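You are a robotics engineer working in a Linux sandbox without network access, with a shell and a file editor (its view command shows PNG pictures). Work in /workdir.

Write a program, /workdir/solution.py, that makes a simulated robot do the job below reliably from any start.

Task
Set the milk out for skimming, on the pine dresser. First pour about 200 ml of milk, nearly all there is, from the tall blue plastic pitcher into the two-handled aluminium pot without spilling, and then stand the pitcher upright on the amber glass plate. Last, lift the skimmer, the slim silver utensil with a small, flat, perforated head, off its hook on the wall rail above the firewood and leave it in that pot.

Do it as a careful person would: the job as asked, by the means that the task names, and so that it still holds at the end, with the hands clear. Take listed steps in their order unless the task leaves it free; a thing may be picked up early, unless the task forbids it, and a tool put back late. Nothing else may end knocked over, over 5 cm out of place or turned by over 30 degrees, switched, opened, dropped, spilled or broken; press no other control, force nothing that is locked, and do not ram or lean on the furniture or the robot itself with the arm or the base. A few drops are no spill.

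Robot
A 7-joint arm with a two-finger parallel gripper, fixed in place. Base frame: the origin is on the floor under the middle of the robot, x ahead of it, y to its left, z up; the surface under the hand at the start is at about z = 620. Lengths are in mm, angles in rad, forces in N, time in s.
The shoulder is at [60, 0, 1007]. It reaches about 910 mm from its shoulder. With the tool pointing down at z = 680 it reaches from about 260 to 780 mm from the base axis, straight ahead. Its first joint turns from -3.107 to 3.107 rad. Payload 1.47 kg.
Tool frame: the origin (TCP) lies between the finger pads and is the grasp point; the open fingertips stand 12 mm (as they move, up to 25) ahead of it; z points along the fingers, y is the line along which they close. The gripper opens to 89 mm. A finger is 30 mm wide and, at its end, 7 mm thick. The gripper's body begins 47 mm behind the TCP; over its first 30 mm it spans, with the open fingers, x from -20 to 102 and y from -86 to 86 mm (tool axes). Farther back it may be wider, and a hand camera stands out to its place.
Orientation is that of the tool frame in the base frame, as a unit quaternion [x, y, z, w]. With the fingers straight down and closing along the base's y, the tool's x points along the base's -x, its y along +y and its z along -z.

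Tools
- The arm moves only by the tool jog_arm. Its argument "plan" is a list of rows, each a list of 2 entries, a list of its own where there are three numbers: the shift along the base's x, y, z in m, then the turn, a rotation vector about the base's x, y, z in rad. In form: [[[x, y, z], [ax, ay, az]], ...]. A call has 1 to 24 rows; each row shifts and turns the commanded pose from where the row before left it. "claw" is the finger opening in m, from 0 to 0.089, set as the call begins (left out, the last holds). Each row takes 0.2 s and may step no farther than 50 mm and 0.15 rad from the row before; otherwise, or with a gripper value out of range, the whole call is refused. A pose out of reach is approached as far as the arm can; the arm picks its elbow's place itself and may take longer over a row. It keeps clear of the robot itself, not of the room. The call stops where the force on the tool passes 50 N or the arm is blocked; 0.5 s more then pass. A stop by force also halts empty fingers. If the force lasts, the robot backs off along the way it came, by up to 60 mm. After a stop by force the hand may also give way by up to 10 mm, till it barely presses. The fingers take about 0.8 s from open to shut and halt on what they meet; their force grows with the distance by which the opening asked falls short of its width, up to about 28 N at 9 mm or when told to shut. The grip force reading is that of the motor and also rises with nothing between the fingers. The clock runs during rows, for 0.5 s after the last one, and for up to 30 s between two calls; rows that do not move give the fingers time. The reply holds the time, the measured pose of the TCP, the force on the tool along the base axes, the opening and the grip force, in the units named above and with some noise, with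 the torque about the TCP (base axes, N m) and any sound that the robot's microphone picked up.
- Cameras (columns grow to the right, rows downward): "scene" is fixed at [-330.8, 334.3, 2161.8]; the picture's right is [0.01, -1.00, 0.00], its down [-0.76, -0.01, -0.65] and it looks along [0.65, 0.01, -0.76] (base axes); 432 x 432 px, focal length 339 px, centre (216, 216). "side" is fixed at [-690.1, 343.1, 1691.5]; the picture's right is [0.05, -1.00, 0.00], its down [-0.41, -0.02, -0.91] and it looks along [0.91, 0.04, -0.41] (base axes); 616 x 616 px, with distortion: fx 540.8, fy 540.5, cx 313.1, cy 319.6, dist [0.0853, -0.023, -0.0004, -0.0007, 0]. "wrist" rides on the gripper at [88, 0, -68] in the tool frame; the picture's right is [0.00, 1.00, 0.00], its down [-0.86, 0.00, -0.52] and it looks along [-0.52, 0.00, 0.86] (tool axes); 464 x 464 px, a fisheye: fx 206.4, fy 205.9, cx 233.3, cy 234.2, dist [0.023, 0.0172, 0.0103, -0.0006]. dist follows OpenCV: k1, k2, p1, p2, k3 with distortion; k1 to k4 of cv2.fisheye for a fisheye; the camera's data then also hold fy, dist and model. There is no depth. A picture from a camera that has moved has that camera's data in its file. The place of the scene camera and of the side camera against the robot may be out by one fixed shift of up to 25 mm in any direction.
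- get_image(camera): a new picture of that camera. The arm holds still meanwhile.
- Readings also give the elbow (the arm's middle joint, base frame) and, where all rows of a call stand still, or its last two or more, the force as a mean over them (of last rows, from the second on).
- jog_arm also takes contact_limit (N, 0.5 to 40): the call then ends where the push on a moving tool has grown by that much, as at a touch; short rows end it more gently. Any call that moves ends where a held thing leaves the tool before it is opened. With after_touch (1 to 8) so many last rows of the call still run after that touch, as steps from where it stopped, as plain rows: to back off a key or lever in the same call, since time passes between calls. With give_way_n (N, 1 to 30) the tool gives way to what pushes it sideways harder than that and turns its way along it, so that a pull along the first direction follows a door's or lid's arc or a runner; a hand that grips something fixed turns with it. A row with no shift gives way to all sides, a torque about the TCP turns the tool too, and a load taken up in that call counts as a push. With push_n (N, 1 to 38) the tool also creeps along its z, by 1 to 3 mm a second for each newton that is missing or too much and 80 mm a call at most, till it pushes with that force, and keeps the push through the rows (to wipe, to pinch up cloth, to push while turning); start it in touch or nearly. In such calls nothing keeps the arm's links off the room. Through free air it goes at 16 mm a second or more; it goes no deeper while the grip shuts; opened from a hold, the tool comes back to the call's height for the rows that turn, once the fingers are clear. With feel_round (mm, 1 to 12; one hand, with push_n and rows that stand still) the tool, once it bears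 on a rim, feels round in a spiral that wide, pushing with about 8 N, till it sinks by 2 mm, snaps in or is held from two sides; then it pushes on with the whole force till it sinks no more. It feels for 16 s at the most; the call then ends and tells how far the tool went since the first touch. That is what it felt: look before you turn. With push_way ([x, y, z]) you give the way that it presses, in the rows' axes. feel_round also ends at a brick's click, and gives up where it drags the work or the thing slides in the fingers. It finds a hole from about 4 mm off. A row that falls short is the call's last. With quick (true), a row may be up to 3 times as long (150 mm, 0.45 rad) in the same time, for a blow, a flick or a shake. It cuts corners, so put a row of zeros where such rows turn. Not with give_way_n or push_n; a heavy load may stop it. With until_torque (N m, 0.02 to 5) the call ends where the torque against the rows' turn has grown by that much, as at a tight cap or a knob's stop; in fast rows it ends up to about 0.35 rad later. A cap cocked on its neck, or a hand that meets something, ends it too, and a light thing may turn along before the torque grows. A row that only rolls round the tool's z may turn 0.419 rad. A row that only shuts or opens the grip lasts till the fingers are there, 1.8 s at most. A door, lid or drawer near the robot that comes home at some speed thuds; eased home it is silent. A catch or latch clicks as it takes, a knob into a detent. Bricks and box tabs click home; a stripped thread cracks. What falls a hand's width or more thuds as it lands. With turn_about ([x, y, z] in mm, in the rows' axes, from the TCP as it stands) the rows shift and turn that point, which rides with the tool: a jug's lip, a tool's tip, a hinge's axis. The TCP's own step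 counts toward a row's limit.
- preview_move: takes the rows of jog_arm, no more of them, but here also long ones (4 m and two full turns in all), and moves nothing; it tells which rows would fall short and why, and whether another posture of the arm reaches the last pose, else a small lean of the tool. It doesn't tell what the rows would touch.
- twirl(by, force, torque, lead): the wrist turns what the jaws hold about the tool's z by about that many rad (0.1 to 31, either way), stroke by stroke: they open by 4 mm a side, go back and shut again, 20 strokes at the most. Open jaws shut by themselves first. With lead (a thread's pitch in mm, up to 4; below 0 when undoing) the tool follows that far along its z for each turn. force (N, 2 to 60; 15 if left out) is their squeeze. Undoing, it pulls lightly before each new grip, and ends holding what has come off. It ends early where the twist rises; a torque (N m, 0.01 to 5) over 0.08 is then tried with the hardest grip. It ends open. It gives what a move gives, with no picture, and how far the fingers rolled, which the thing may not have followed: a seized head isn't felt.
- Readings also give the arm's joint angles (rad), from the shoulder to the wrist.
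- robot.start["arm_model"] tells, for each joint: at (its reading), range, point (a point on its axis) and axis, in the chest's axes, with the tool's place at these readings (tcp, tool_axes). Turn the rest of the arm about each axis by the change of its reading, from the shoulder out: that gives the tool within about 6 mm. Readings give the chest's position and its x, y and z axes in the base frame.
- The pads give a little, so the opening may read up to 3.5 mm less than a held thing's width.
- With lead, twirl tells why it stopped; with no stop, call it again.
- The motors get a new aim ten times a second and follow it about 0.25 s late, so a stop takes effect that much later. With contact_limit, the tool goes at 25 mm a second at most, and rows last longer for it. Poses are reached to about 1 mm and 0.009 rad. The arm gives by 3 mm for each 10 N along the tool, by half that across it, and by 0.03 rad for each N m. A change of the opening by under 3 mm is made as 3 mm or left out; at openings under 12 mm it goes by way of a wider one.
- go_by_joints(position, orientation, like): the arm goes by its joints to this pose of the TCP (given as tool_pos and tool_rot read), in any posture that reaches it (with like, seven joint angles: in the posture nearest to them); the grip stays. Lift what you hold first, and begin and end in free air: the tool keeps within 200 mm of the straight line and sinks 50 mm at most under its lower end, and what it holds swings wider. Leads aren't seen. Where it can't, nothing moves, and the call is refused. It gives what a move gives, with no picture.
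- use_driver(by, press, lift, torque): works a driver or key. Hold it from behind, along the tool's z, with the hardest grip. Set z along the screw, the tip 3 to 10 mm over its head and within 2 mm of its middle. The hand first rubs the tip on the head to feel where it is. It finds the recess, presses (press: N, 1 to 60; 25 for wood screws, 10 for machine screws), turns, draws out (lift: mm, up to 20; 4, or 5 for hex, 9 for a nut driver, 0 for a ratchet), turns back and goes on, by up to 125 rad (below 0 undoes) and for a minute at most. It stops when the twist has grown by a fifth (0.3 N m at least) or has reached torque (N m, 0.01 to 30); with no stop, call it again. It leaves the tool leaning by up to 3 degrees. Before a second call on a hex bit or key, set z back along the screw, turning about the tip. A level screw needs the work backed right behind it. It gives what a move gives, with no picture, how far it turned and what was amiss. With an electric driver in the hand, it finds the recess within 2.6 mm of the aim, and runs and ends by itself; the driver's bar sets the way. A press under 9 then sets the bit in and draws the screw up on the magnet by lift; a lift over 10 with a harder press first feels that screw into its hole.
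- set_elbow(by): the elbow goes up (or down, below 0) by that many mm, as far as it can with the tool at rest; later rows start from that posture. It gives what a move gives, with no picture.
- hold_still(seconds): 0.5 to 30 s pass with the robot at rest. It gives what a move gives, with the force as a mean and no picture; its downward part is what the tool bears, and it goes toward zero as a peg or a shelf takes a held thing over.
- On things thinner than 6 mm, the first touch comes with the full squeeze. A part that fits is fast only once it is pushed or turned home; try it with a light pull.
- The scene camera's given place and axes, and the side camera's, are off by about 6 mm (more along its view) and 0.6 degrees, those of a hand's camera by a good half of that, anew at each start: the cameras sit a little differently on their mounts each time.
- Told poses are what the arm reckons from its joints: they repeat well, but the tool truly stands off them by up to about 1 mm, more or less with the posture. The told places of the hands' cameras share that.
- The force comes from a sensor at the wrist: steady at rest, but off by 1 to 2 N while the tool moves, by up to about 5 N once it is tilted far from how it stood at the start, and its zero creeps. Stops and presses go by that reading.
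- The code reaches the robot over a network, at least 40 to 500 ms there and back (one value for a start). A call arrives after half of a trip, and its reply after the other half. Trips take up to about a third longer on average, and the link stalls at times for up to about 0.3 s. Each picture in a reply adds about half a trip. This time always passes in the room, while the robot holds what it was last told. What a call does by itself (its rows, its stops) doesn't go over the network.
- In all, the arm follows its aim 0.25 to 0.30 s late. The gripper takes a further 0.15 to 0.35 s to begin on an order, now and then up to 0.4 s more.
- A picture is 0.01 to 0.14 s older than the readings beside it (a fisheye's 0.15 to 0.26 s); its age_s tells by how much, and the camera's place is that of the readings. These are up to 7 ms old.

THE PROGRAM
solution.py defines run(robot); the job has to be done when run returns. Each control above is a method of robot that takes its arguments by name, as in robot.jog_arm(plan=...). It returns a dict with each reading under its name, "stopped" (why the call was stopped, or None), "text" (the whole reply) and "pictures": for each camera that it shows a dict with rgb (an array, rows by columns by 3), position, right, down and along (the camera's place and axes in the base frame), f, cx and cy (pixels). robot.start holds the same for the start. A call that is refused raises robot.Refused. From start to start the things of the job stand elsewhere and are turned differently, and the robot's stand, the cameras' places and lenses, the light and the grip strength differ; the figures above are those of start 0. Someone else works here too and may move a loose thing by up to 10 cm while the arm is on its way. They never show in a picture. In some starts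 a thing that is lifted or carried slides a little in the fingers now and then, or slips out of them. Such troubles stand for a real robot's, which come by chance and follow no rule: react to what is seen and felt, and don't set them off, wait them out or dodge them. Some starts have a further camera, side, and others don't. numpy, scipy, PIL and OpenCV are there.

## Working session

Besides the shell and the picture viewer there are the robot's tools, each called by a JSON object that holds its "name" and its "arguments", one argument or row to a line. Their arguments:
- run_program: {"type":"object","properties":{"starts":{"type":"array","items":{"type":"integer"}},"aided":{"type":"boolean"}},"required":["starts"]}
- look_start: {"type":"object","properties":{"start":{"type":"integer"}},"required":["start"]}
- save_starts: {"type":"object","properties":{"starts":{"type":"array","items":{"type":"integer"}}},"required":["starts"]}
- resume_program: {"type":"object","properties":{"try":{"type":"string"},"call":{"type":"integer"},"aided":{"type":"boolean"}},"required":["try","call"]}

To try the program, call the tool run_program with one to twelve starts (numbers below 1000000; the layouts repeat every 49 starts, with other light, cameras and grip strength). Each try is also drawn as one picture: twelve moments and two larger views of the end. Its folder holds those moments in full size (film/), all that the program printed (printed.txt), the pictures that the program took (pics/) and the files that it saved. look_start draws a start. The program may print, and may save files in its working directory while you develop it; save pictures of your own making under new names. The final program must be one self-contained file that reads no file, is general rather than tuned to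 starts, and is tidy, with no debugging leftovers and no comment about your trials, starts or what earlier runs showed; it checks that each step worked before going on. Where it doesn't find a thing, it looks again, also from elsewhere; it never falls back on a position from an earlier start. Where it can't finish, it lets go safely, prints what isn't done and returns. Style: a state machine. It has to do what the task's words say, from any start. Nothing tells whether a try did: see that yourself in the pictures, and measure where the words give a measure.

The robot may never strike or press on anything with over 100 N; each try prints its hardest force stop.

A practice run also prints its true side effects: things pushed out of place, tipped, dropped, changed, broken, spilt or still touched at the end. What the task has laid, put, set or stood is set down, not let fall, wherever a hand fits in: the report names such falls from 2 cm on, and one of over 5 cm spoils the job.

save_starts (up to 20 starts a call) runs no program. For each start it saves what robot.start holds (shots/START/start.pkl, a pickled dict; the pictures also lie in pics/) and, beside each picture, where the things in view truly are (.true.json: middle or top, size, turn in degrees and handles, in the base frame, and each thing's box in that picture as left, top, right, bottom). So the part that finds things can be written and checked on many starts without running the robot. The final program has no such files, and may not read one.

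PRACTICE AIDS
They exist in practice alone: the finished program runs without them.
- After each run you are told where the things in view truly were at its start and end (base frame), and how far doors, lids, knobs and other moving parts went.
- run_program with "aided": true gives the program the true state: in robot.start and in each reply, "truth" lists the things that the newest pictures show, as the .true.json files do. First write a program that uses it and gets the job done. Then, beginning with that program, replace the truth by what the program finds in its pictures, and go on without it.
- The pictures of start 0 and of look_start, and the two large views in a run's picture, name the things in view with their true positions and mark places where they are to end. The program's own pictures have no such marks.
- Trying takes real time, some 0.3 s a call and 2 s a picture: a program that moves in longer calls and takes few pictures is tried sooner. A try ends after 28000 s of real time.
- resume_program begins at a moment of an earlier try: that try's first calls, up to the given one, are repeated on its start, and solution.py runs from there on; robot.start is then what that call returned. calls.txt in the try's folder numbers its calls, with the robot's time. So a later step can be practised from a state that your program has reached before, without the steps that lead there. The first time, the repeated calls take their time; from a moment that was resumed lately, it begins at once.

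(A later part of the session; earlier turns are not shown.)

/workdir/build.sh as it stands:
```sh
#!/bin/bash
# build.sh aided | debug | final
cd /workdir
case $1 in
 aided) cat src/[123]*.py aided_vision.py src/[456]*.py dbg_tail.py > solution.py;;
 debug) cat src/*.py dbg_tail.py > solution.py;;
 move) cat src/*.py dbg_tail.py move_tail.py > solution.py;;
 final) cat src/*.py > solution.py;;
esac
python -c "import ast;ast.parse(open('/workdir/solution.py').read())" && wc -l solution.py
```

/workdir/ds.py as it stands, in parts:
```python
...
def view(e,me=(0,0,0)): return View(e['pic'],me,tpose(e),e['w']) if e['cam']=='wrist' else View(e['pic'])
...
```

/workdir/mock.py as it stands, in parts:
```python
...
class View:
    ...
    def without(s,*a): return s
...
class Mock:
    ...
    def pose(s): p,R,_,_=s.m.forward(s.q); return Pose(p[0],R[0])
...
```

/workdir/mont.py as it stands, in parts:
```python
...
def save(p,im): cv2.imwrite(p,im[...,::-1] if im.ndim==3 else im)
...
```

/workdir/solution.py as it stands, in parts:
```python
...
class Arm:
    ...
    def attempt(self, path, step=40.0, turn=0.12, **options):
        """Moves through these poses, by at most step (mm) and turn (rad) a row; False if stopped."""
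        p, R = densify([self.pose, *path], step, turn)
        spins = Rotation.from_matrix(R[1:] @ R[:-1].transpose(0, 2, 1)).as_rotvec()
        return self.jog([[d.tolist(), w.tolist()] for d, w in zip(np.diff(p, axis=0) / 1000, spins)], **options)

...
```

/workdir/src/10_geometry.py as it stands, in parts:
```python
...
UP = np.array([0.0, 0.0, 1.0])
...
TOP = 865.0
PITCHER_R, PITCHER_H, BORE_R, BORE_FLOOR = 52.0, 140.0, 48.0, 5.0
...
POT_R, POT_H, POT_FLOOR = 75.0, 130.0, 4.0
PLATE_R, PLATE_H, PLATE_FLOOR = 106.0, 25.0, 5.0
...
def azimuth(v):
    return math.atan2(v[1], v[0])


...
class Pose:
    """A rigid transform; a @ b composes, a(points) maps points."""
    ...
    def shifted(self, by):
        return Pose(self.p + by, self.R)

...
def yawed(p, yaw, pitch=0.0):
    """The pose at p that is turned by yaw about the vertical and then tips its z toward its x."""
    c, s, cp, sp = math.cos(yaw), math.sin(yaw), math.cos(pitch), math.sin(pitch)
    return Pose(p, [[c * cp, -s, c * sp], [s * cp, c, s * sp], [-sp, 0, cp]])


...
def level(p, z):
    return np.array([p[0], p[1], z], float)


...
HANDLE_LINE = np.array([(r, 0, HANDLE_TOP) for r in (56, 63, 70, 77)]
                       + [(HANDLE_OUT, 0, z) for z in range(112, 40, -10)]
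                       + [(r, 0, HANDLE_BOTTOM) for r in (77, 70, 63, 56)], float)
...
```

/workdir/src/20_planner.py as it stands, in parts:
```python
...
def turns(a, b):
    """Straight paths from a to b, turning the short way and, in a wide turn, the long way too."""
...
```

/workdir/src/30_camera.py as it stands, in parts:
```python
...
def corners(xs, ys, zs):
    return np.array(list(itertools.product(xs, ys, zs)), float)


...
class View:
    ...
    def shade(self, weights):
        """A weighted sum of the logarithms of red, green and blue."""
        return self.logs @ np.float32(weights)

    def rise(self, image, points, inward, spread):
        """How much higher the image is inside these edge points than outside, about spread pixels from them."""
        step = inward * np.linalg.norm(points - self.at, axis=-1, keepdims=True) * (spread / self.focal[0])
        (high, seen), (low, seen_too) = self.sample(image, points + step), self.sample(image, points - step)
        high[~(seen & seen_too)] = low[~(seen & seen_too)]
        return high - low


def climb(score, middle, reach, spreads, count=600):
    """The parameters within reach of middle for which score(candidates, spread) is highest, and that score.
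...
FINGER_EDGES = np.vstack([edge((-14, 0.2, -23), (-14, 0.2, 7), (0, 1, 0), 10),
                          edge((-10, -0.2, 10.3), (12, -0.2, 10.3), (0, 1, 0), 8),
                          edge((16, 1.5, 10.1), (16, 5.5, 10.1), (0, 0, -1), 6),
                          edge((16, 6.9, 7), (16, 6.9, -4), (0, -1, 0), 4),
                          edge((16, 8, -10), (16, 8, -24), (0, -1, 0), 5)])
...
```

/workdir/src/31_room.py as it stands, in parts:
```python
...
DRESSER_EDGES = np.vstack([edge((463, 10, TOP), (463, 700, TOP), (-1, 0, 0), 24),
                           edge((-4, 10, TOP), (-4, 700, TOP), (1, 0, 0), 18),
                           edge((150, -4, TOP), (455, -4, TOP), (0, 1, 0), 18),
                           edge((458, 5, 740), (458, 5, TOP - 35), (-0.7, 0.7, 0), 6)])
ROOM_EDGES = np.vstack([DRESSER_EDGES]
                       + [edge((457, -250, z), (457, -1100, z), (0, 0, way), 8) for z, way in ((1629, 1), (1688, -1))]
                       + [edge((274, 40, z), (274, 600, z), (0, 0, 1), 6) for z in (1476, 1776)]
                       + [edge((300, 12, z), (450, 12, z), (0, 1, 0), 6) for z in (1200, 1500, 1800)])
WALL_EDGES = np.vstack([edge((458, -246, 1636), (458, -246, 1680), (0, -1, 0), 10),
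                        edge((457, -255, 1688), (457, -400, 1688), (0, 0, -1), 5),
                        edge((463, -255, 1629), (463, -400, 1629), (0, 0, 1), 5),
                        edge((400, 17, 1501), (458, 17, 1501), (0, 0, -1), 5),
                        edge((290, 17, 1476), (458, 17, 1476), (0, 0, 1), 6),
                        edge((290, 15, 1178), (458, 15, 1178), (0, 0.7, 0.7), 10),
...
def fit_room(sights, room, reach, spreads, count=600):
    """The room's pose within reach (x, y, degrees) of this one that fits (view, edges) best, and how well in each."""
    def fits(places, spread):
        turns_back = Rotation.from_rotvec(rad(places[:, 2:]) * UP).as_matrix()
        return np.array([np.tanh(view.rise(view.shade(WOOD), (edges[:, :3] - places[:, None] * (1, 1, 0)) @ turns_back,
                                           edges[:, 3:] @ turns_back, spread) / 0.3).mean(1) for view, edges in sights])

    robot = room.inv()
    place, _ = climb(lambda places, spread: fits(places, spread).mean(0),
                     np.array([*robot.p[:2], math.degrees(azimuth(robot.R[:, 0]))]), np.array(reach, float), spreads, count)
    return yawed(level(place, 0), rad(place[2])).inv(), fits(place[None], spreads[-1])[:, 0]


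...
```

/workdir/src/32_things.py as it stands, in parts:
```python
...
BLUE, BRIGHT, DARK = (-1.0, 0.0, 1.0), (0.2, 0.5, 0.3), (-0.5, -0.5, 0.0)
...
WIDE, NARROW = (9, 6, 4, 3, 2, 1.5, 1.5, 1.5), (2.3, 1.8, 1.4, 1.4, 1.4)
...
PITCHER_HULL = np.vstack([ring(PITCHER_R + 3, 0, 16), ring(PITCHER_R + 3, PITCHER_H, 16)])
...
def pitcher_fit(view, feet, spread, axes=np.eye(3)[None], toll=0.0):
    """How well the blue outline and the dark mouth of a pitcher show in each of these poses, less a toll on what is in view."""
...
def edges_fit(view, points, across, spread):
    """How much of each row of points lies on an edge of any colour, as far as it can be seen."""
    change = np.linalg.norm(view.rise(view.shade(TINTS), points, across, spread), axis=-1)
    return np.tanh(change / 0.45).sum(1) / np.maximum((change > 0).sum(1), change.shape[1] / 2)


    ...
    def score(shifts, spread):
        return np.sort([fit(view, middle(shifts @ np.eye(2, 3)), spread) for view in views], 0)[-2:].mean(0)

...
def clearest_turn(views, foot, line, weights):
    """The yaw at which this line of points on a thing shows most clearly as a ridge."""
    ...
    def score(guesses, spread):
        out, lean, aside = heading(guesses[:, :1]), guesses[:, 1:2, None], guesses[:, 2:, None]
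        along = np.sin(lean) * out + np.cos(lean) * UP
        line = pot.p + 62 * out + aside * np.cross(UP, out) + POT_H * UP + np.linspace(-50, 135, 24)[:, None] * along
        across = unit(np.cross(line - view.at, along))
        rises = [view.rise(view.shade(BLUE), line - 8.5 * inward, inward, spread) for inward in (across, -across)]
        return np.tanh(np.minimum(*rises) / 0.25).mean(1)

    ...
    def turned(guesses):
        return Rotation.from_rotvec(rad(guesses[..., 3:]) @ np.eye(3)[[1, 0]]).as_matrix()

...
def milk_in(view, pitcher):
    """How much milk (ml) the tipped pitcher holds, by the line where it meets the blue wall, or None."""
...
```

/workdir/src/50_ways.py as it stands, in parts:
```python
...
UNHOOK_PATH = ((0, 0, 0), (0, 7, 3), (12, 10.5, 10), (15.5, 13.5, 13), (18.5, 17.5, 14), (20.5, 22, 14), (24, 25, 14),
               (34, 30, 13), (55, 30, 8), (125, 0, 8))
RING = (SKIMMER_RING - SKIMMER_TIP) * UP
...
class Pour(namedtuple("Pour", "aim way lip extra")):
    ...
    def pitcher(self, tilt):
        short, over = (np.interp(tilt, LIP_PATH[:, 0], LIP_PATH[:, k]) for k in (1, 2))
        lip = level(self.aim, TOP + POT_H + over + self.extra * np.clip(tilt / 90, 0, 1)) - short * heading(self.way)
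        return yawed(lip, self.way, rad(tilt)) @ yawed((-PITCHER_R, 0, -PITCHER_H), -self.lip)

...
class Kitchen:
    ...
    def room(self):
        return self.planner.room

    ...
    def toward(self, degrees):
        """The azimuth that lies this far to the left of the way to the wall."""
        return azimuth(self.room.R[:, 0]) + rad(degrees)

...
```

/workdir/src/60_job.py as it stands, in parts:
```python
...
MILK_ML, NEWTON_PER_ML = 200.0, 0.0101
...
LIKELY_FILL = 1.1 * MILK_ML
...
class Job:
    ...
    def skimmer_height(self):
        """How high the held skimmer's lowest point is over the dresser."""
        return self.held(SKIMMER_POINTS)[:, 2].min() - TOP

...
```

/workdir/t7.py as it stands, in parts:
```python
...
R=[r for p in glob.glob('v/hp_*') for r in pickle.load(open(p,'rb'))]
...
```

{"name": "run_program", "arguments": {
  "starts": [2009,2012,2021,2026,2036,2044],
  "aided": false
}}

```text
start 2009: the program ran to its end; ended at 316 s after 196 calls; force stops 0; side effects: none; picture: runs/021_start2009/film.png
truly, at the start (base frame, mm): water pitcher middle [44.0, 558.0, 935.0], turned 56.0 degrees; milk boiler middle [243.0, 430.0, 930.0], turned 38.0 degrees; amber plate middle [155.0, 749.0, 877.0], turned 135.0 degrees; skimmer middle [817.0, 138.0, 1453.0], turned -45.0 degrees
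truly, at the end (base frame, mm): water pitcher middle [150.0, 729.0, 939.0], turned -105.0 degrees; milk boiler middle [243.0, 430.0, 930.0], turned 38.0 degrees; amber plate middle [155.0, 749.0, 877.0], turned 135.0 degrees; skimmer middle [195.0, 469.0, 992.0], turned 52.0 degrees; enamel mug middle [361.0, 549.0, 1239.0], turned -45.0 degrees; enamel mug middle [244.0, 666.0, 1239.0], turned -46.0 degrees; preserve jar middle [283.0, 627.0, 1550.0], turned -51.0 degrees; preserve jar middle [364.0, 547.0, 1575.0], turned -47.0 degrees; enamel mug middle [128.0, 786.0, 1239.0], turned -45.0 degrees; preserve jar middle [199.0, 711.0, 1550.0], turned -57.0 degrees
of 219 ml, 196 are poured by the tilt and 211 by weight
done (about 203 ml poured)

start 2012: the program ran to its end; ended at 495 s after 298 calls; force stops 0; side effects: none; picture: runs/021_start2012/film.png
truly, at the start (base frame, mm): water pitcher middle [336.0, 616.0, 935.0], turned -4.0 degrees; milk boiler middle [492.0, 356.0, 930.0], turned -173.0 degrees; amber plate middle [585.0, 597.0, 877.0], turned 85.0 degrees; skimmer middle [676.0, -330.0, 1453.0], turned -90.0 degrees; iron skillet middle [676.0, -130.0, 1454.0], turned -90.0 degrees; enamel mug middle [644.0, 283.0, 1239.0], turned -90.0 degrees
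truly, at the end (base frame, mm): water pitcher middle [566.0, 589.0, 939.0], turned -164.0 degrees; milk boiler middle [492.0, 356.0, 930.0], turned -173.0 degrees; amber plate middle [585.0, 597.0, 877.0], turned 86.0 degrees; skimmer middle [461.0, 410.0, 992.0], turned 25.0 degrees; enamel mug middle [644.0, 283.0, 1239.0], turned -90.0 degrees; enamel mug middle [644.0, 448.0, 1239.0], turned -91.0 degrees; preserve jar middle [643.0, 393.0, 1550.0], turned -96.0 degrees; enamel mug middle [646.0, 615.0, 1239.0], turned -90.0 degrees; preserve jar middle [644.0, 279.0, 1575.0], turned -92.0 degrees; preserve jar middle [644.0, 512.0, 1550.0], turned -102.0 degrees
truly, parts that move: dresser top drawer slides from 0 (shut) to 304 (open) mm: 0 at the start, 0 to 0 on the way, 0 at the end
the pitcher has slid in the fingers by up to 11 mm
of 227 ml, 174 are poured by the tilt and 175 by weight
of 227 ml, 195 are poured by the tilt and 214 by weight
the pitcher has slid in the fingers by up to 44 mm
stand_on_plate: the pitcher is about to slip out
the pitcher has slid in the fingers by up to 15 mm
done (about 205 ml poured)

start 2021: the program ran to its end; ended at 333 s after 200 calls; force stops 0; side effects: none; picture: runs/021_start2021/film.png
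truly, at the start (base frame, mm): water pitcher middle [-20.0, 522.0, 935.0], turned 121.0 degrees; milk boiler middle [229.0, 407.0, 930.0], turned 135.0 degrees; amber plate middle [158.0, 714.0, 877.0], turned -135.0 degrees; skimmer middle [817.0, 138.0, 1453.0], turned -45.0 degrees
truly, at the end (base frame, mm): water pitcher middle [152.0, 693.0, 939.0], turned -105.0 degrees; milk boiler middle [229.0, 407.0, 930.0], turned 135.0 degrees; amber plate middle [158.0, 714.0, 877.0], turned -135.0 degrees; skimmer middle [184.0, 449.0, 993.0], turned 49.0 degrees; enamel mug middle [361.0, 549.0, 1239.0], turned -45.0 degrees; enamel mug middle [244.0, 666.0, 1239.0], turned -46.0 degrees; preserve jar middle [364.0, 547.0, 1575.0], turned -47.0 degrees; preserve jar middle [283.0, 627.0, 1550.0], turned -51.0 degrees; enamel mug middle [128.0, 786.0, 1239.0], turned -45.0 degrees; preserve jar middle [199.0, 711.0, 1550.0], turned -57.0 degrees
truly, parts that move: dresser top drawer slides from 0 (shut) to 304 (open) mm: 0 at the start, 0 to 0 on the way, 0 at the end
of 225 ml, 197 are poured by the tilt and 207 by weight
done (about 202 ml poured)

start 2026: the program ran to its end; ended at 332 s after 191 calls; force stops 0; side effects: none; picture: runs/021_start2026/film.png
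truly, at the start (base frame, mm): water pitcher middle [-11.0, 651.0, 935.0], turned -53.0 degrees; milk boiler middle [215.0, 371.0, 930.0], turned 25.0 degrees; amber plate middle [153.0, 747.0, 877.0], turned 135.0 degrees; skimmer middle [817.0, 138.0, 1453.0], turned -45.0 degrees
truly, at the end (base frame, mm): water pitcher middle [153.0, 726.0, 939.0], turned -90.0 degrees; milk boiler middle [215.0, 370.0, 930.0], turned 25.0 degrees; amber plate middle [153.0, 747.0, 877.0], turned 135.0 degrees; skimmer middle [273.0, 349.0, 994.0], turned 68.0 degrees; enamel mug middle [361.0, 549.0, 1239.0], turned -45.0 degrees; enamel mug middle [244.0, 666.0, 1239.0], turned -46.0 degrees; preserve jar middle [364.0, 547.0, 1575.0], turned -47.0 degrees; preserve jar middle [283.0, 627.0, 1550.0], turned -51.0 degrees
truly, parts that move: dresser top drawer slides from 0 (shut) to 304 (open) mm: 0 at the start, 0 to 0 on the way, 0 at the end
of 220 ml, 200 are poured by the tilt and 200 by weight
done (about 200 ml poured)

start 2036: the program ran to its end; ended at 385 s after 205 calls; force stops 0; side effects: none; picture: runs/021_start2036/film.png
truly, at the start (base frame, mm): water pitcher middle [36.0, 437.0, 935.0], turned -135.0 degrees; milk boiler middle [173.0, 374.0, 930.0], turned 45.0 degrees; amber plate middle [141.0, 663.0, 877.0], turned 155.0 degrees; skimmer middle [817.0, 138.0, 1453.0], turned -45.0 degrees
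truly, at the end (base frame, mm): water pitcher middle [131.0, 643.0, 939.0], turned -104.0 degrees; milk boiler middle [173.0, 374.0, 930.0], turned 45.0 degrees; amber plate middle [141.0, 663.0, 877.0], turned 155.0 degrees; skimmer middle [128.0, 416.0, 993.0], turned 48.0 degrees; enamel mug middle [361.0, 549.0, 1239.0], turned -45.0 degrees; enamel mug middle [244.0, 666.0, 1239.0], turned -46.0 degrees; preserve jar middle [283.0, 627.0, 1550.0], turned -51.0 degrees; preserve jar middle [364.0, 547.0, 1575.0], turned -47.0 degrees
truly, parts that move: dresser top drawer slides from 0 (shut) to 304 (open) mm: 0 at the start, 0 to 0 on the way, 0 at the end
of 220 ml, 180 are poured by the tilt and 179 by weight
of 220 ml, 192 are poured by the tilt and 210 by weight
done (about 201 ml poured)

start 2044: the program ran to its end; ended at 355 s after 199 calls; force stops 0; side effects: none; picture: runs/021_start2044/film.png
truly, at the start (base frame, mm): water pitcher middle [-2.0, 489.0, 935.0], turned -133.0 degrees; milk boiler middle [209.0, 366.0, 930.0], turned 67.0 degrees; amber plate middle [145.0, 699.0, 877.0], turned 63.0 degrees; skimmer middle [817.0, 138.0, 1453.0], turned -45.0 degrees
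truly, at the end (base frame, mm): water pitcher middle [132.0, 684.0, 939.0], turned -121.0 degrees; milk boiler middle [209.0, 366.0, 930.0], turned 67.0 degrees; amber plate middle [145.0, 699.0, 877.0], turned 63.0 degrees; skimmer middle [166.0, 410.0, 992.0], turned 51.0 degrees; enamel mug middle [361.0, 549.0, 1239.0], turned -45.0 degrees; enamel mug middle [244.0, 666.0, 1239.0], turned -46.0 degrees; preserve jar middle [364.0, 547.0, 1575.0], turned -47.0 degrees; preserve jar middle [283.0, 627.0, 1550.0], turned -51.0 degrees
truly, parts that move: dresser top drawer slides from 0 (shut) to 304 (open) mm: 0 at the start, 0 to 0 on the way, 0 at the end
of 219 ml, 201 are poured by the tilt and 211 by weight
done (about 206 ml poured)
```

View /workdir/runs/021_start2012/film.png

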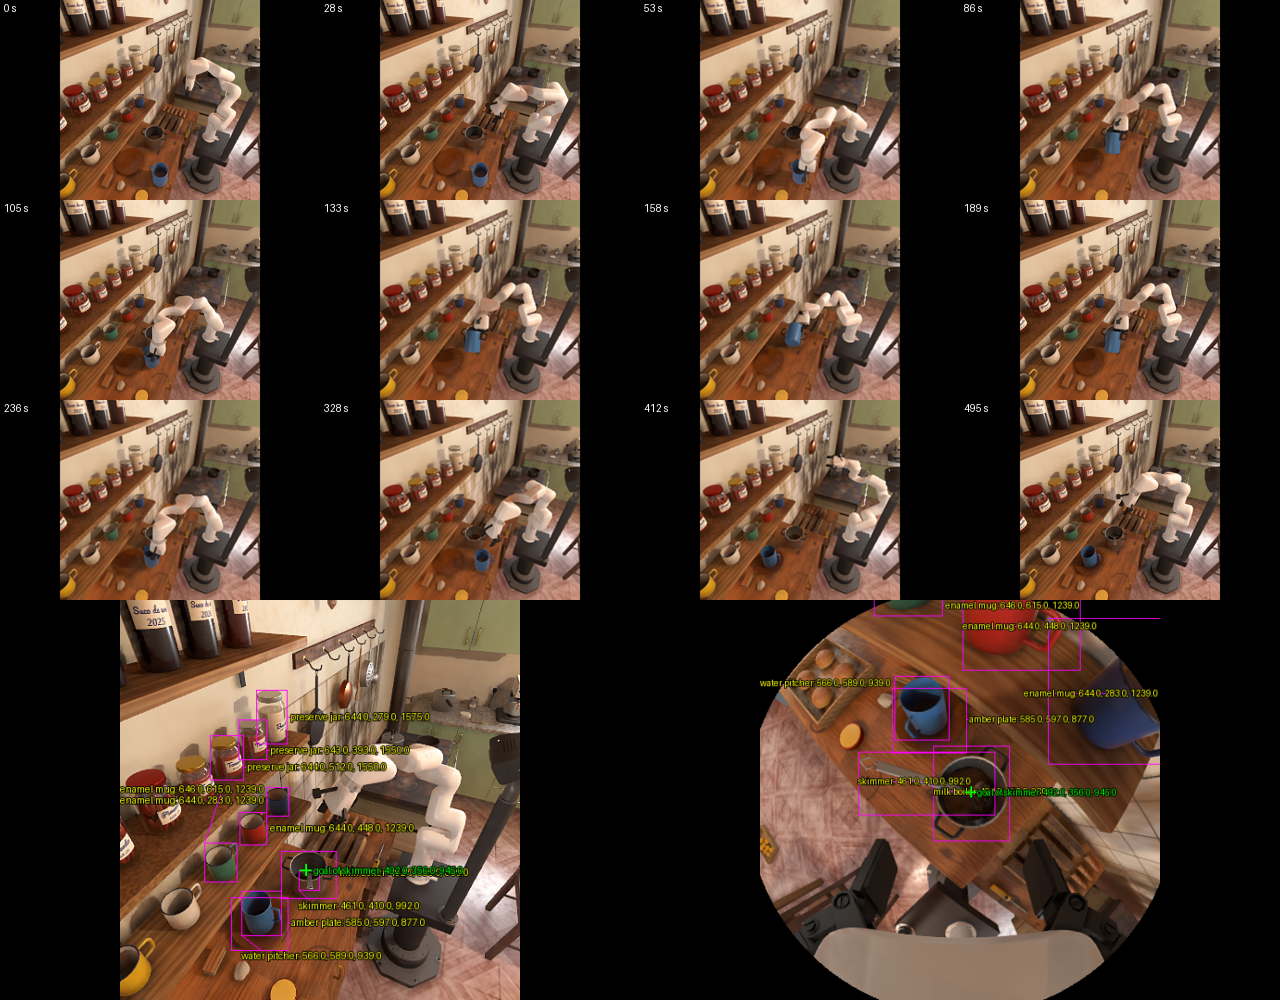

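```bash
cd /workdir; ls runs/021_start2012 runs/021_start2012/film; awk 'length>130 {print FILENAME": "FNR}' src/*.py; awk 'length>120' solution.py | wc -l
```

```text
runs/021_start2012:
calls.txt
film
film.png
pics
printed.txt
solution.py

runs/021_start2012/film:
00_0s.png
01_28s.png
02_53s.png
03_86s.png
04_105s.png
05_133s.png
06_158s.png
07_189s.png
08_236s.png
09_328s.png
10_412s.png
11_495s.png
src/31_room.py: 51
27
```

```bash
cd /workdir && ls runs/021_start2012/pics | tail -5; cat > endm.py <<'EOF'
import sys,glob
from PIL import Image, ImageDraw
ims=[]
for d in sorted(glob.glob(f'runs/{sys.argv[1]}_start*')):
    f=sorted(glob.glob(d+'/pics/*wrist.png'))[-1]
    im=Image.open(f).convert('RGB').crop((60,30,404,330)).resize((516,450),Image.LANCZOS)
    im=im.point(lambda v:int(255*(v/255)**0.7))
    ImageDraw.Draw(im).text((5,5),d[-4:],fill=(255,255,0)); ims.append(im)
c=3; W=Image.new('RGB',(516*c,450*((len(ims)+c-1)//c)))
for i,im in enumerate(ims): W.paste(im,(516*(i%c),450*(i//c)))
W.save('v/end.png')
EOF
python endm.py 021
```

```text
331_scene.png
332_side.json
332_side.png
339_wrist.json
339_wrist.png
```

View /workdir/v/end.png

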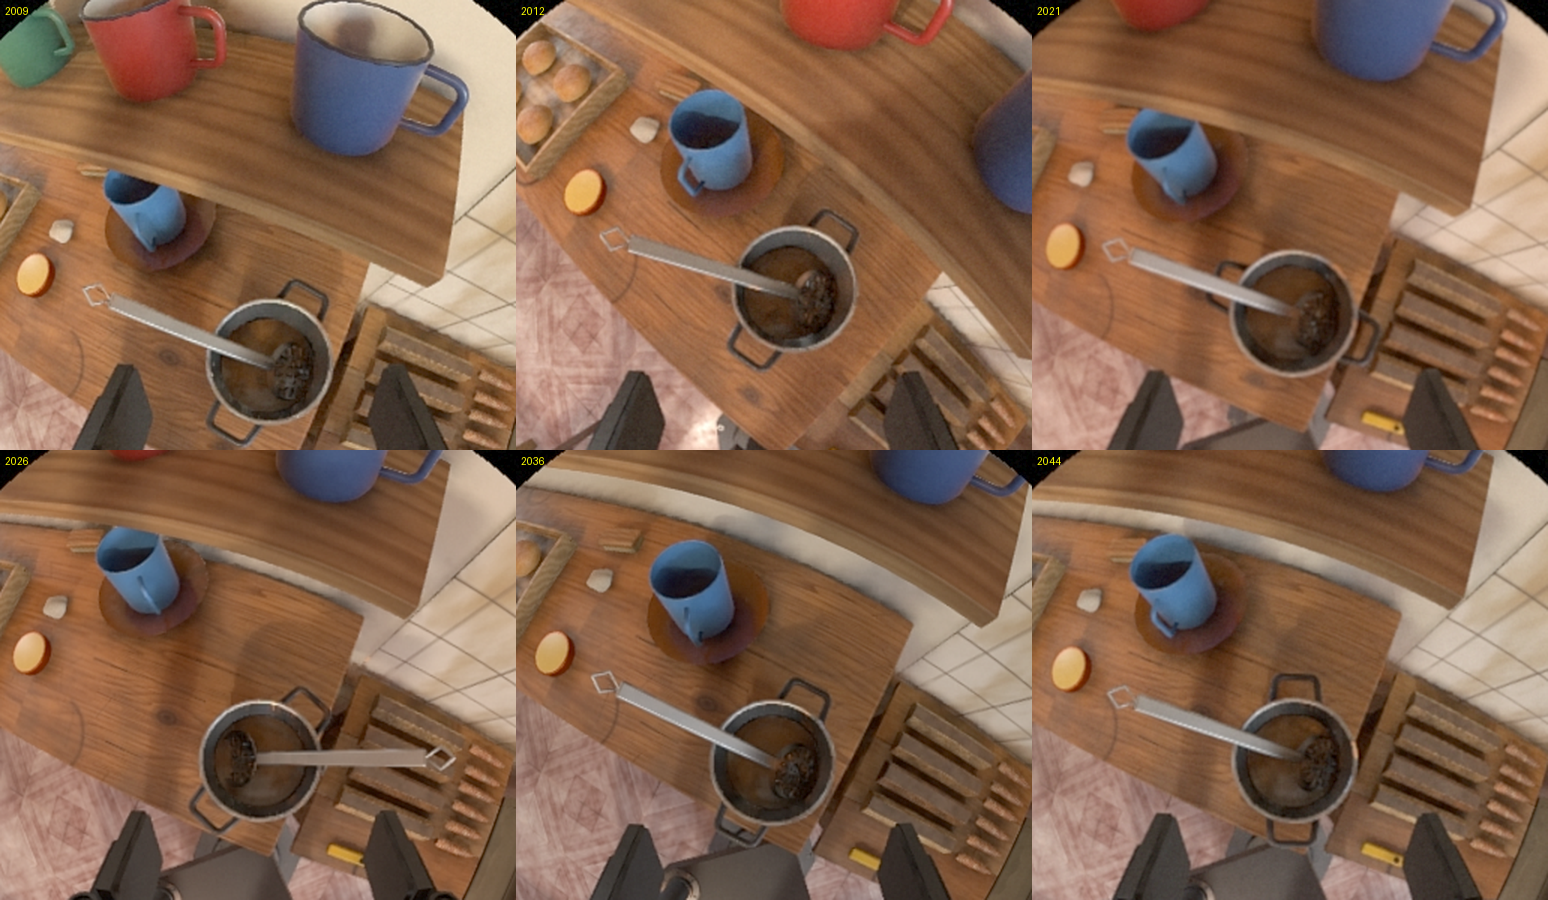

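```bash
cd /workdir && python - <<'EOF'
import ast,re,collections
s=open('solution.py').read(); t=ast.parse(s)
names=set()
for n in ast.walk(t):
    if isinstance(n,(ast.FunctionDef,ast.ClassDef)): names.add(n.name)
    if isinstance(n,ast.Name) and isinstance(n.ctx,ast.Store): names.add(n.id)
    if isinstance(n,ast.Attribute) and isinstance(n.ctx,ast.Store): names.add(n.attr)
    if isinstance(n,ast.alias): names.add(n.asname or n.name)
    if isinstance(n,ast.arg): names.add(n.arg)
for n in sorted(names):
    if len(re.findall(r'\b'+n+r'\b',s))<2: print('once',n)
EOF
awk 'length>120 {print FILENAME":"FNR": "length": "$0}' src/*.py
```

```text
once __call__
once __matmul__
src/10_geometry.py:1: 121: """Sets the milk out for skimming: pours it into the pot, stands the pitcher on the plate, leaves the skimmer in the pot.
src/20_planner.py:137: 123:         return np.column_stack([part.min(1, initial=1000) for part in (gaps[:, radii > 0], gaps[:, radii == 0], to_limit)])
src/20_planner.py:140: 121:         """The cost and the last posture of each path, begun in the postures q; a first leg may begin in a tight spot."""
src/20_planner.py:198: 123:         """Paths from a to b: straight ones, ones that rise first, and ones by way of the open air in front of the wall."""
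src/30_camera.py:16: 123:     link = np.vstack([corners((-18, 17), (half + 1, half + 23), (tips - 44,)), corners((-18, 15), (8, half + 48), (-58,))])
src/30_camera.py:94: 121:         scores = np.concatenate([score(some, spread) for some in np.array_split(candidates, 1 + len(candidates) // 700)])
src/30_camera.py:120: 126:         rises = [view.rise(view.shade((-1, 0, 0)), tool((FINGER_EDGES[:, :3] + (0, opening / 2, 0)) * side - errors[:, None]),
src/31_room.py:40: 124:                      np.array([*robot.p[:2], math.degrees(azimuth(robot.R[:, 0]))]), np.array(reach, float), spreads, count)
src/31_room.py:46: 130:     return fit_room([(view, ROOM_EDGES) for view in views], Pose((300, 190, 0)), (170, 320, 100), (22, 18, 14, 10, 8, 6), 3000)[0]
src/31_room.py:51: 132:     room, fits = fit_room([(wall_view, WALL_EDGES), (down_view, DRESSER_EDGES)], guess, (70, 330, 8), (14, 10, 6, 4, 3, 2, 2), 2000)
src/32_things.py:23: 125:                              (0, 0.82 * side, 0.57 * half), 4) for side, half, face in itertools.product((1, -1), repeat=3)])
src/32_things.py:29: 128:     """How well the blue outline and the dark mouth of a pitcher show in each of these poses, less a toll on what is in view."""
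src/32_things.py:94: 124:     """The pose of the pitcher, upright on the dresser or on the plate, or None; its last place is searched most closely."""
src/32_things.py:100: 121:         return yawed(foot, clearest_turn([view.without(foot + PITCHER_HULL) for view in views], foot, HANDLE_LINE, BLUE))
src/32_things.py:118: 121:     """The pose of the hanging skimmer, or None; by_head tells it from its neighbours by its small head full of holes."""
src/32_things.py:156: 124:             fit += 0.2 * edges_fit(view, feet[:, None] + BORE_R * out + (BORE_FLOOR + 2) * axes[:, None, :, 2], out, spread)
src/32_things.py:165: 121:     """The tool's pose in the skimmer's frame: how deep the bar has been gripped, or later how it has slid and turned."""
src/32_things.py:185: 128:     foot, _ = climb(lambda feet, spread: pitcher_fit(view, feet, spread, pitcher.R[None]), pitcher.p, np.full(3, 8.0), WIDE[2:])
src/50_ways.py:91: 123:             drums += [Drum(self.pot((x, y, 0)), -100, 21, TOP + 98, TOP + POT_H - 6) for x in (-97, 97) for y in (-13, 13)]
src/50_ways.py:148: 128:                 options += [Option(0.06 * (aside + extra), [[start, *path], tipping], pour) for path in turns(here, tipping[0])]
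src/50_ways.py:193: 122:             goal = yawed(level(self.plate, TOP + PLATE_FLOOR) - short * self.room.R[:, 0], self.toward(180 + turn)) @ grip
src/50_ways.py:201: 129:         return [self.skimmer @ yawed(RING + (-out, 0, up), 0, rad(swing)) @ Pose(-RING) @ grip for out, up, swing in UNHOOK_PATH]
src/50_ways.py:221: 128:         for facing, spin, lean, (aside, short) in itertools.product(range(-30, 121, 15), range(-120, 121, 30), (42, 34, 27, 20),
src/60_job.py:93: 125:         """Whether these views show the pot clearly elsewhere and not where it was; its place is then taken as it is seen."""
src/60_job.py:305: 121:         """Tips the pitcher till only the surplus stays in it; the tilt reached and the weight tell how much has gone."""
src/60_job.py:311: 125:         self.fill = self.fill or (LIKELY_FILL + np.clip(milk_in(view, self.held) or LIKELY_FILL, MILK_ML, 1.3 * MILK_ML)) / 2
src/60_job.py:443: 123:         self.arm.attempt([self.arm.pose.shifted(max(0.0, POT_H + 25 - self.skimmer_height()) * UP)], 10.0, contact_limit=8)
```

```bash
cd /workdir && python - <<'EOF'
def rep(p,pairs):
    s=open(p).read()
    for a,b in pairs:
        assert s.count(a)==1,(p,a)
        s=s.replace(a,b)
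    open(p,'w').write(s)
rep('src/10_geometry.py',[('"""Sets the milk out for skimming: pours it into the pot, stands the pitcher on the plate, leaves the skimmer in the pot.',
 '"""Pours the milk into the pot, stands the pitcher on the plate and leaves the skimmer in the pot.')])
rep('src/20_planner.py',[
('        return np.column_stack([part.min(1, initial=1000) for part in (gaps[:, radii > 0], gaps[:, radii == 0], to_limit)])',
 '        parts = gaps[:, radii > 0], gaps[:, radii == 0], to_limit\n        return np.column_stack([part.min(1, initial=1000) for part in parts])'),
('The cost and the last posture of each path, begun in the postures q; a first leg may begin in a tight spot.','The cost and last posture of each path, begun in the postures q; a first leg may begin in a tight spot.'),
('Paths from a to b: straight ones, ones that rise first, and ones by way of the open air in front of the wall.','Paths from a to b: straight, rising first, and by way of the open air in front of the wall.')])
rep('src/30_camera.py',[
('    link = np.vstack([corners((-18, 17), (half + 1, half + 23), (tips - 44,)), corners((-18, 15), (8, half + 48), (-58,))])',
 '    link = np.vstack([corners((-18, 17), (half + 1, half + 23), (tips - 44,)),\n                      corners((-18, 15), (8, half + 48), (-58,))])'),
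('        scores = np.concatenate([score(some, spread) for some in np.array_split(candidates, 1 + len(candidates) // 700)])',
 '        batches = np.array_split(candidates, 1 + len(candidates) // 700)\n        scores = np.concatenate([score(batch, spread) for batch in batches])'),
('        rises = [view.rise(view.shade((-1, 0, 0)), tool((FINGER_EDGES[:, :3] + (0, opening / 2, 0)) * side - errors[:, None]),',
 '        rises = [view.rise(view.shade((-1, 0, 0)),\n                           tool((FINGER_EDGES[:, :3] + (0, opening / 2, 0)) * side - errors[:, None]),')])
rep('src/31_room.py',[
('''    place, _ = climb(lambda places, spread: fits(places, spread).mean(0),
                     np.array([*robot.p[:2], math.degrees(azimuth(robot.R[:, 0]))]), np.array(reach, float), spreads, count)''',
'''    middle = np.array([*robot.p[:2], math.degrees(azimuth(robot.R[:, 0]))])
    place, _ = climb(lambda *args: fits(*args).mean(0), middle, np.array(reach, float), spreads, count)'''),
('    return fit_room([(view, ROOM_EDGES) for view in views], Pose((300, 190, 0)), (170, 320, 100), (22, 18, 14, 10, 8, 6), 3000)[0]',
 '    sights = [(view, ROOM_EDGES) for view in views]\n    return fit_room(sights, Pose((300, 190, 0)), (170, 320, 100), (22, 18, 14, 10, 8, 6), 3000)[0]'),
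('    room, fits = fit_room([(wall_view, WALL_EDGES), (down_view, DRESSER_EDGES)], guess, (70, 330, 8), (14, 10, 6, 4, 3, 2, 2), 2000)',
 '    sights = [(wall_view, WALL_EDGES), (down_view, DRESSER_EDGES)]\n    room, fits = fit_room(sights, guess, (70, 330, 8), (14, 10, 6, 4, 3, 2, 2), 2000)')])
rep('src/32_things.py',[
('(0, 0.82 * side, 0.57 * half), 4) for side, half, face in itertools.product((1, -1), repeat=3)])',
 '(0, 0.82 * side, 0.57 * half), 4)\n                        for side, half, face in itertools.product((1, -1), repeat=3)])'),
('How well the blue outline and the dark mouth of a pitcher show in each of these poses, less a toll on what is in view.',
 "How well a pitcher's blue outline and dark mouth show in each of these poses, less a toll on what is in view."),
('The pose of the pitcher, upright on the dresser or on the plate, or None; its last place is searched most closely.',
 "The upright pitcher's pose on the dresser or on the plate, or None; its last place is searched most closely."),
('        return yawed(foot, clearest_turn([view.without(foot + PITCHER_HULL) for view in views], foot, HANDLE_LINE, BLUE))',
 '        beside = [view.without(foot + PITCHER_HULL) for view in views]\n        return yawed(foot, clearest_turn(beside, foot, HANDLE_LINE, BLUE))'),
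('The pose of the hanging skimmer, or None; by_head tells it from its neighbours by its small head full of holes.',
 "The hanging skimmer's pose, or None; by_head tells it from its neighbours by its small head full of holes."),
('            fit += 0.2 * edges_fit(view, feet[:, None] + BORE_R * out + (BORE_FLOOR + 2) * axes[:, None, :, 2], out, spread)',
 '            floor = feet[:, None] + BORE_R * out + (BORE_FLOOR + 2) * axes[:, None, :, 2]\n            fit += 0.2 * edges_fit(view, floor, out, spread)'),
("The tool's pose in the skimmer's frame: how deep the bar has been gripped, or later how it has slid and turned.",
 "The tool's pose in the skimmer's frame: how deep the bar is gripped, or later how it has slid and turned."),
('    foot, _ = climb(lambda feet, spread: pitcher_fit(view, feet, spread, pitcher.R[None]), pitcher.p, np.full(3, 8.0), WIDE[2:])',
 '    foot, _ = climb(partial(pitcher_fit, view, axes=pitcher.R[None]), pitcher.p, np.full(3, 8.0), WIDE[2:])')])
rep('src/50_ways.py',[
('TOP + 98, TOP + POT_H - 6) for x in (-97, 97) for y in (-13, 13)]','TOP + 98, TOP + POT_H - 6)\n                      for x in (-97, 97) for y in (-13, 13)]'),
('[[start, *path], tipping], pour) for path in turns(here, tipping[0])]','[[start, *path], tipping], pour)\n                            for path in turns(here, tipping[0])]'),
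('            goal = yawed(level(self.plate, TOP + PLATE_FLOOR) - short * self.room.R[:, 0], self.toward(180 + turn)) @ grip',
 '            spot = level(self.plate, TOP + PLATE_FLOOR) - short * self.room.R[:, 0]\n            goal = yawed(spot, self.toward(180 + turn)) @ grip'),
('@ Pose(-RING) @ grip for out, up, swing in UNHOOK_PATH]','@ Pose(-RING) @ grip\n                for out, up, swing in UNHOOK_PATH]'),
('''        for facing, spin, lean, (aside, short) in itertools.product(range(-30, 121, 15), range(-120, 121, 30), (42, 34, 27, 20),
                                                                    ((0, 0), (15, 0), (0, 14))):''',
'''        for facing, spin, lean, (aside, short) in itertools.product(range(-30, 121, 15), range(-120, 121, 30),
                                                                    (42, 34, 27, 20), ((0, 0), (15, 0), (0, 14))):''')])
rep('src/60_job.py',[
('Whether these views show the pot clearly elsewhere and not where it was; its place is then taken as it is seen.',
 'Whether these views show the pot clearly elsewhere and not where it was; its new place is then noted.'),
('Tips the pitcher till only the surplus stays in it; the tilt reached and the weight tell how much has gone.',
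 'Tips the pitcher till only the surplus stays in it; the tilt and the weight tell how much has gone.'),
('        self.fill = self.fill or (LIKELY_FILL + np.clip(milk_in(view, self.held) or LIKELY_FILL, MILK_ML, 1.3 * MILK_ML)) / 2',
 '        if not self.fill:\n            self.fill = (LIKELY_FILL + np.clip(milk_in(view, self.held) or LIKELY_FILL, MILK_ML, 1.3 * MILK_ML)) / 2'),
('        self.arm.attempt([self.arm.pose.shifted(max(0.0, POT_H + 25 - self.skimmer_height()) * UP)], 10.0, contact_limit=8)',
 '        over_rim = self.arm.pose.shifted(max(0.0, POT_H + 25 - self.skimmer_height()) * UP)\n        self.arm.attempt([over_rim], 10.0, contact_limit=8)')])
EOF
./build.sh final; awk 'length>120 {print FILENAME":"FNR": "length": "$0}' src/*.py; cp solution.py final_v2.py; timeout 300 python mock.py plain 3 22 2>&1 | cut -c1-200; python - <<'EOF'
for s in [2009,2012,2021,2026,2036,2044]: print(s%49,end=' ')
EOF
```

```text
1562 solution.py
3 rim 7 pour 2 asid 3 hand 3 plat 0 [J3.2] [J1.7] skim 7 pot 1 L34 w120 v3 q0.7 18s p57 ml200 
22 rim 6 pour 0 asid 3 hand 7 plat 1 [J1.5] skim 4 pot 0 L34 w105 v3 q0.7 9s p50 ml197 
0 3 12 17 27 35 
```

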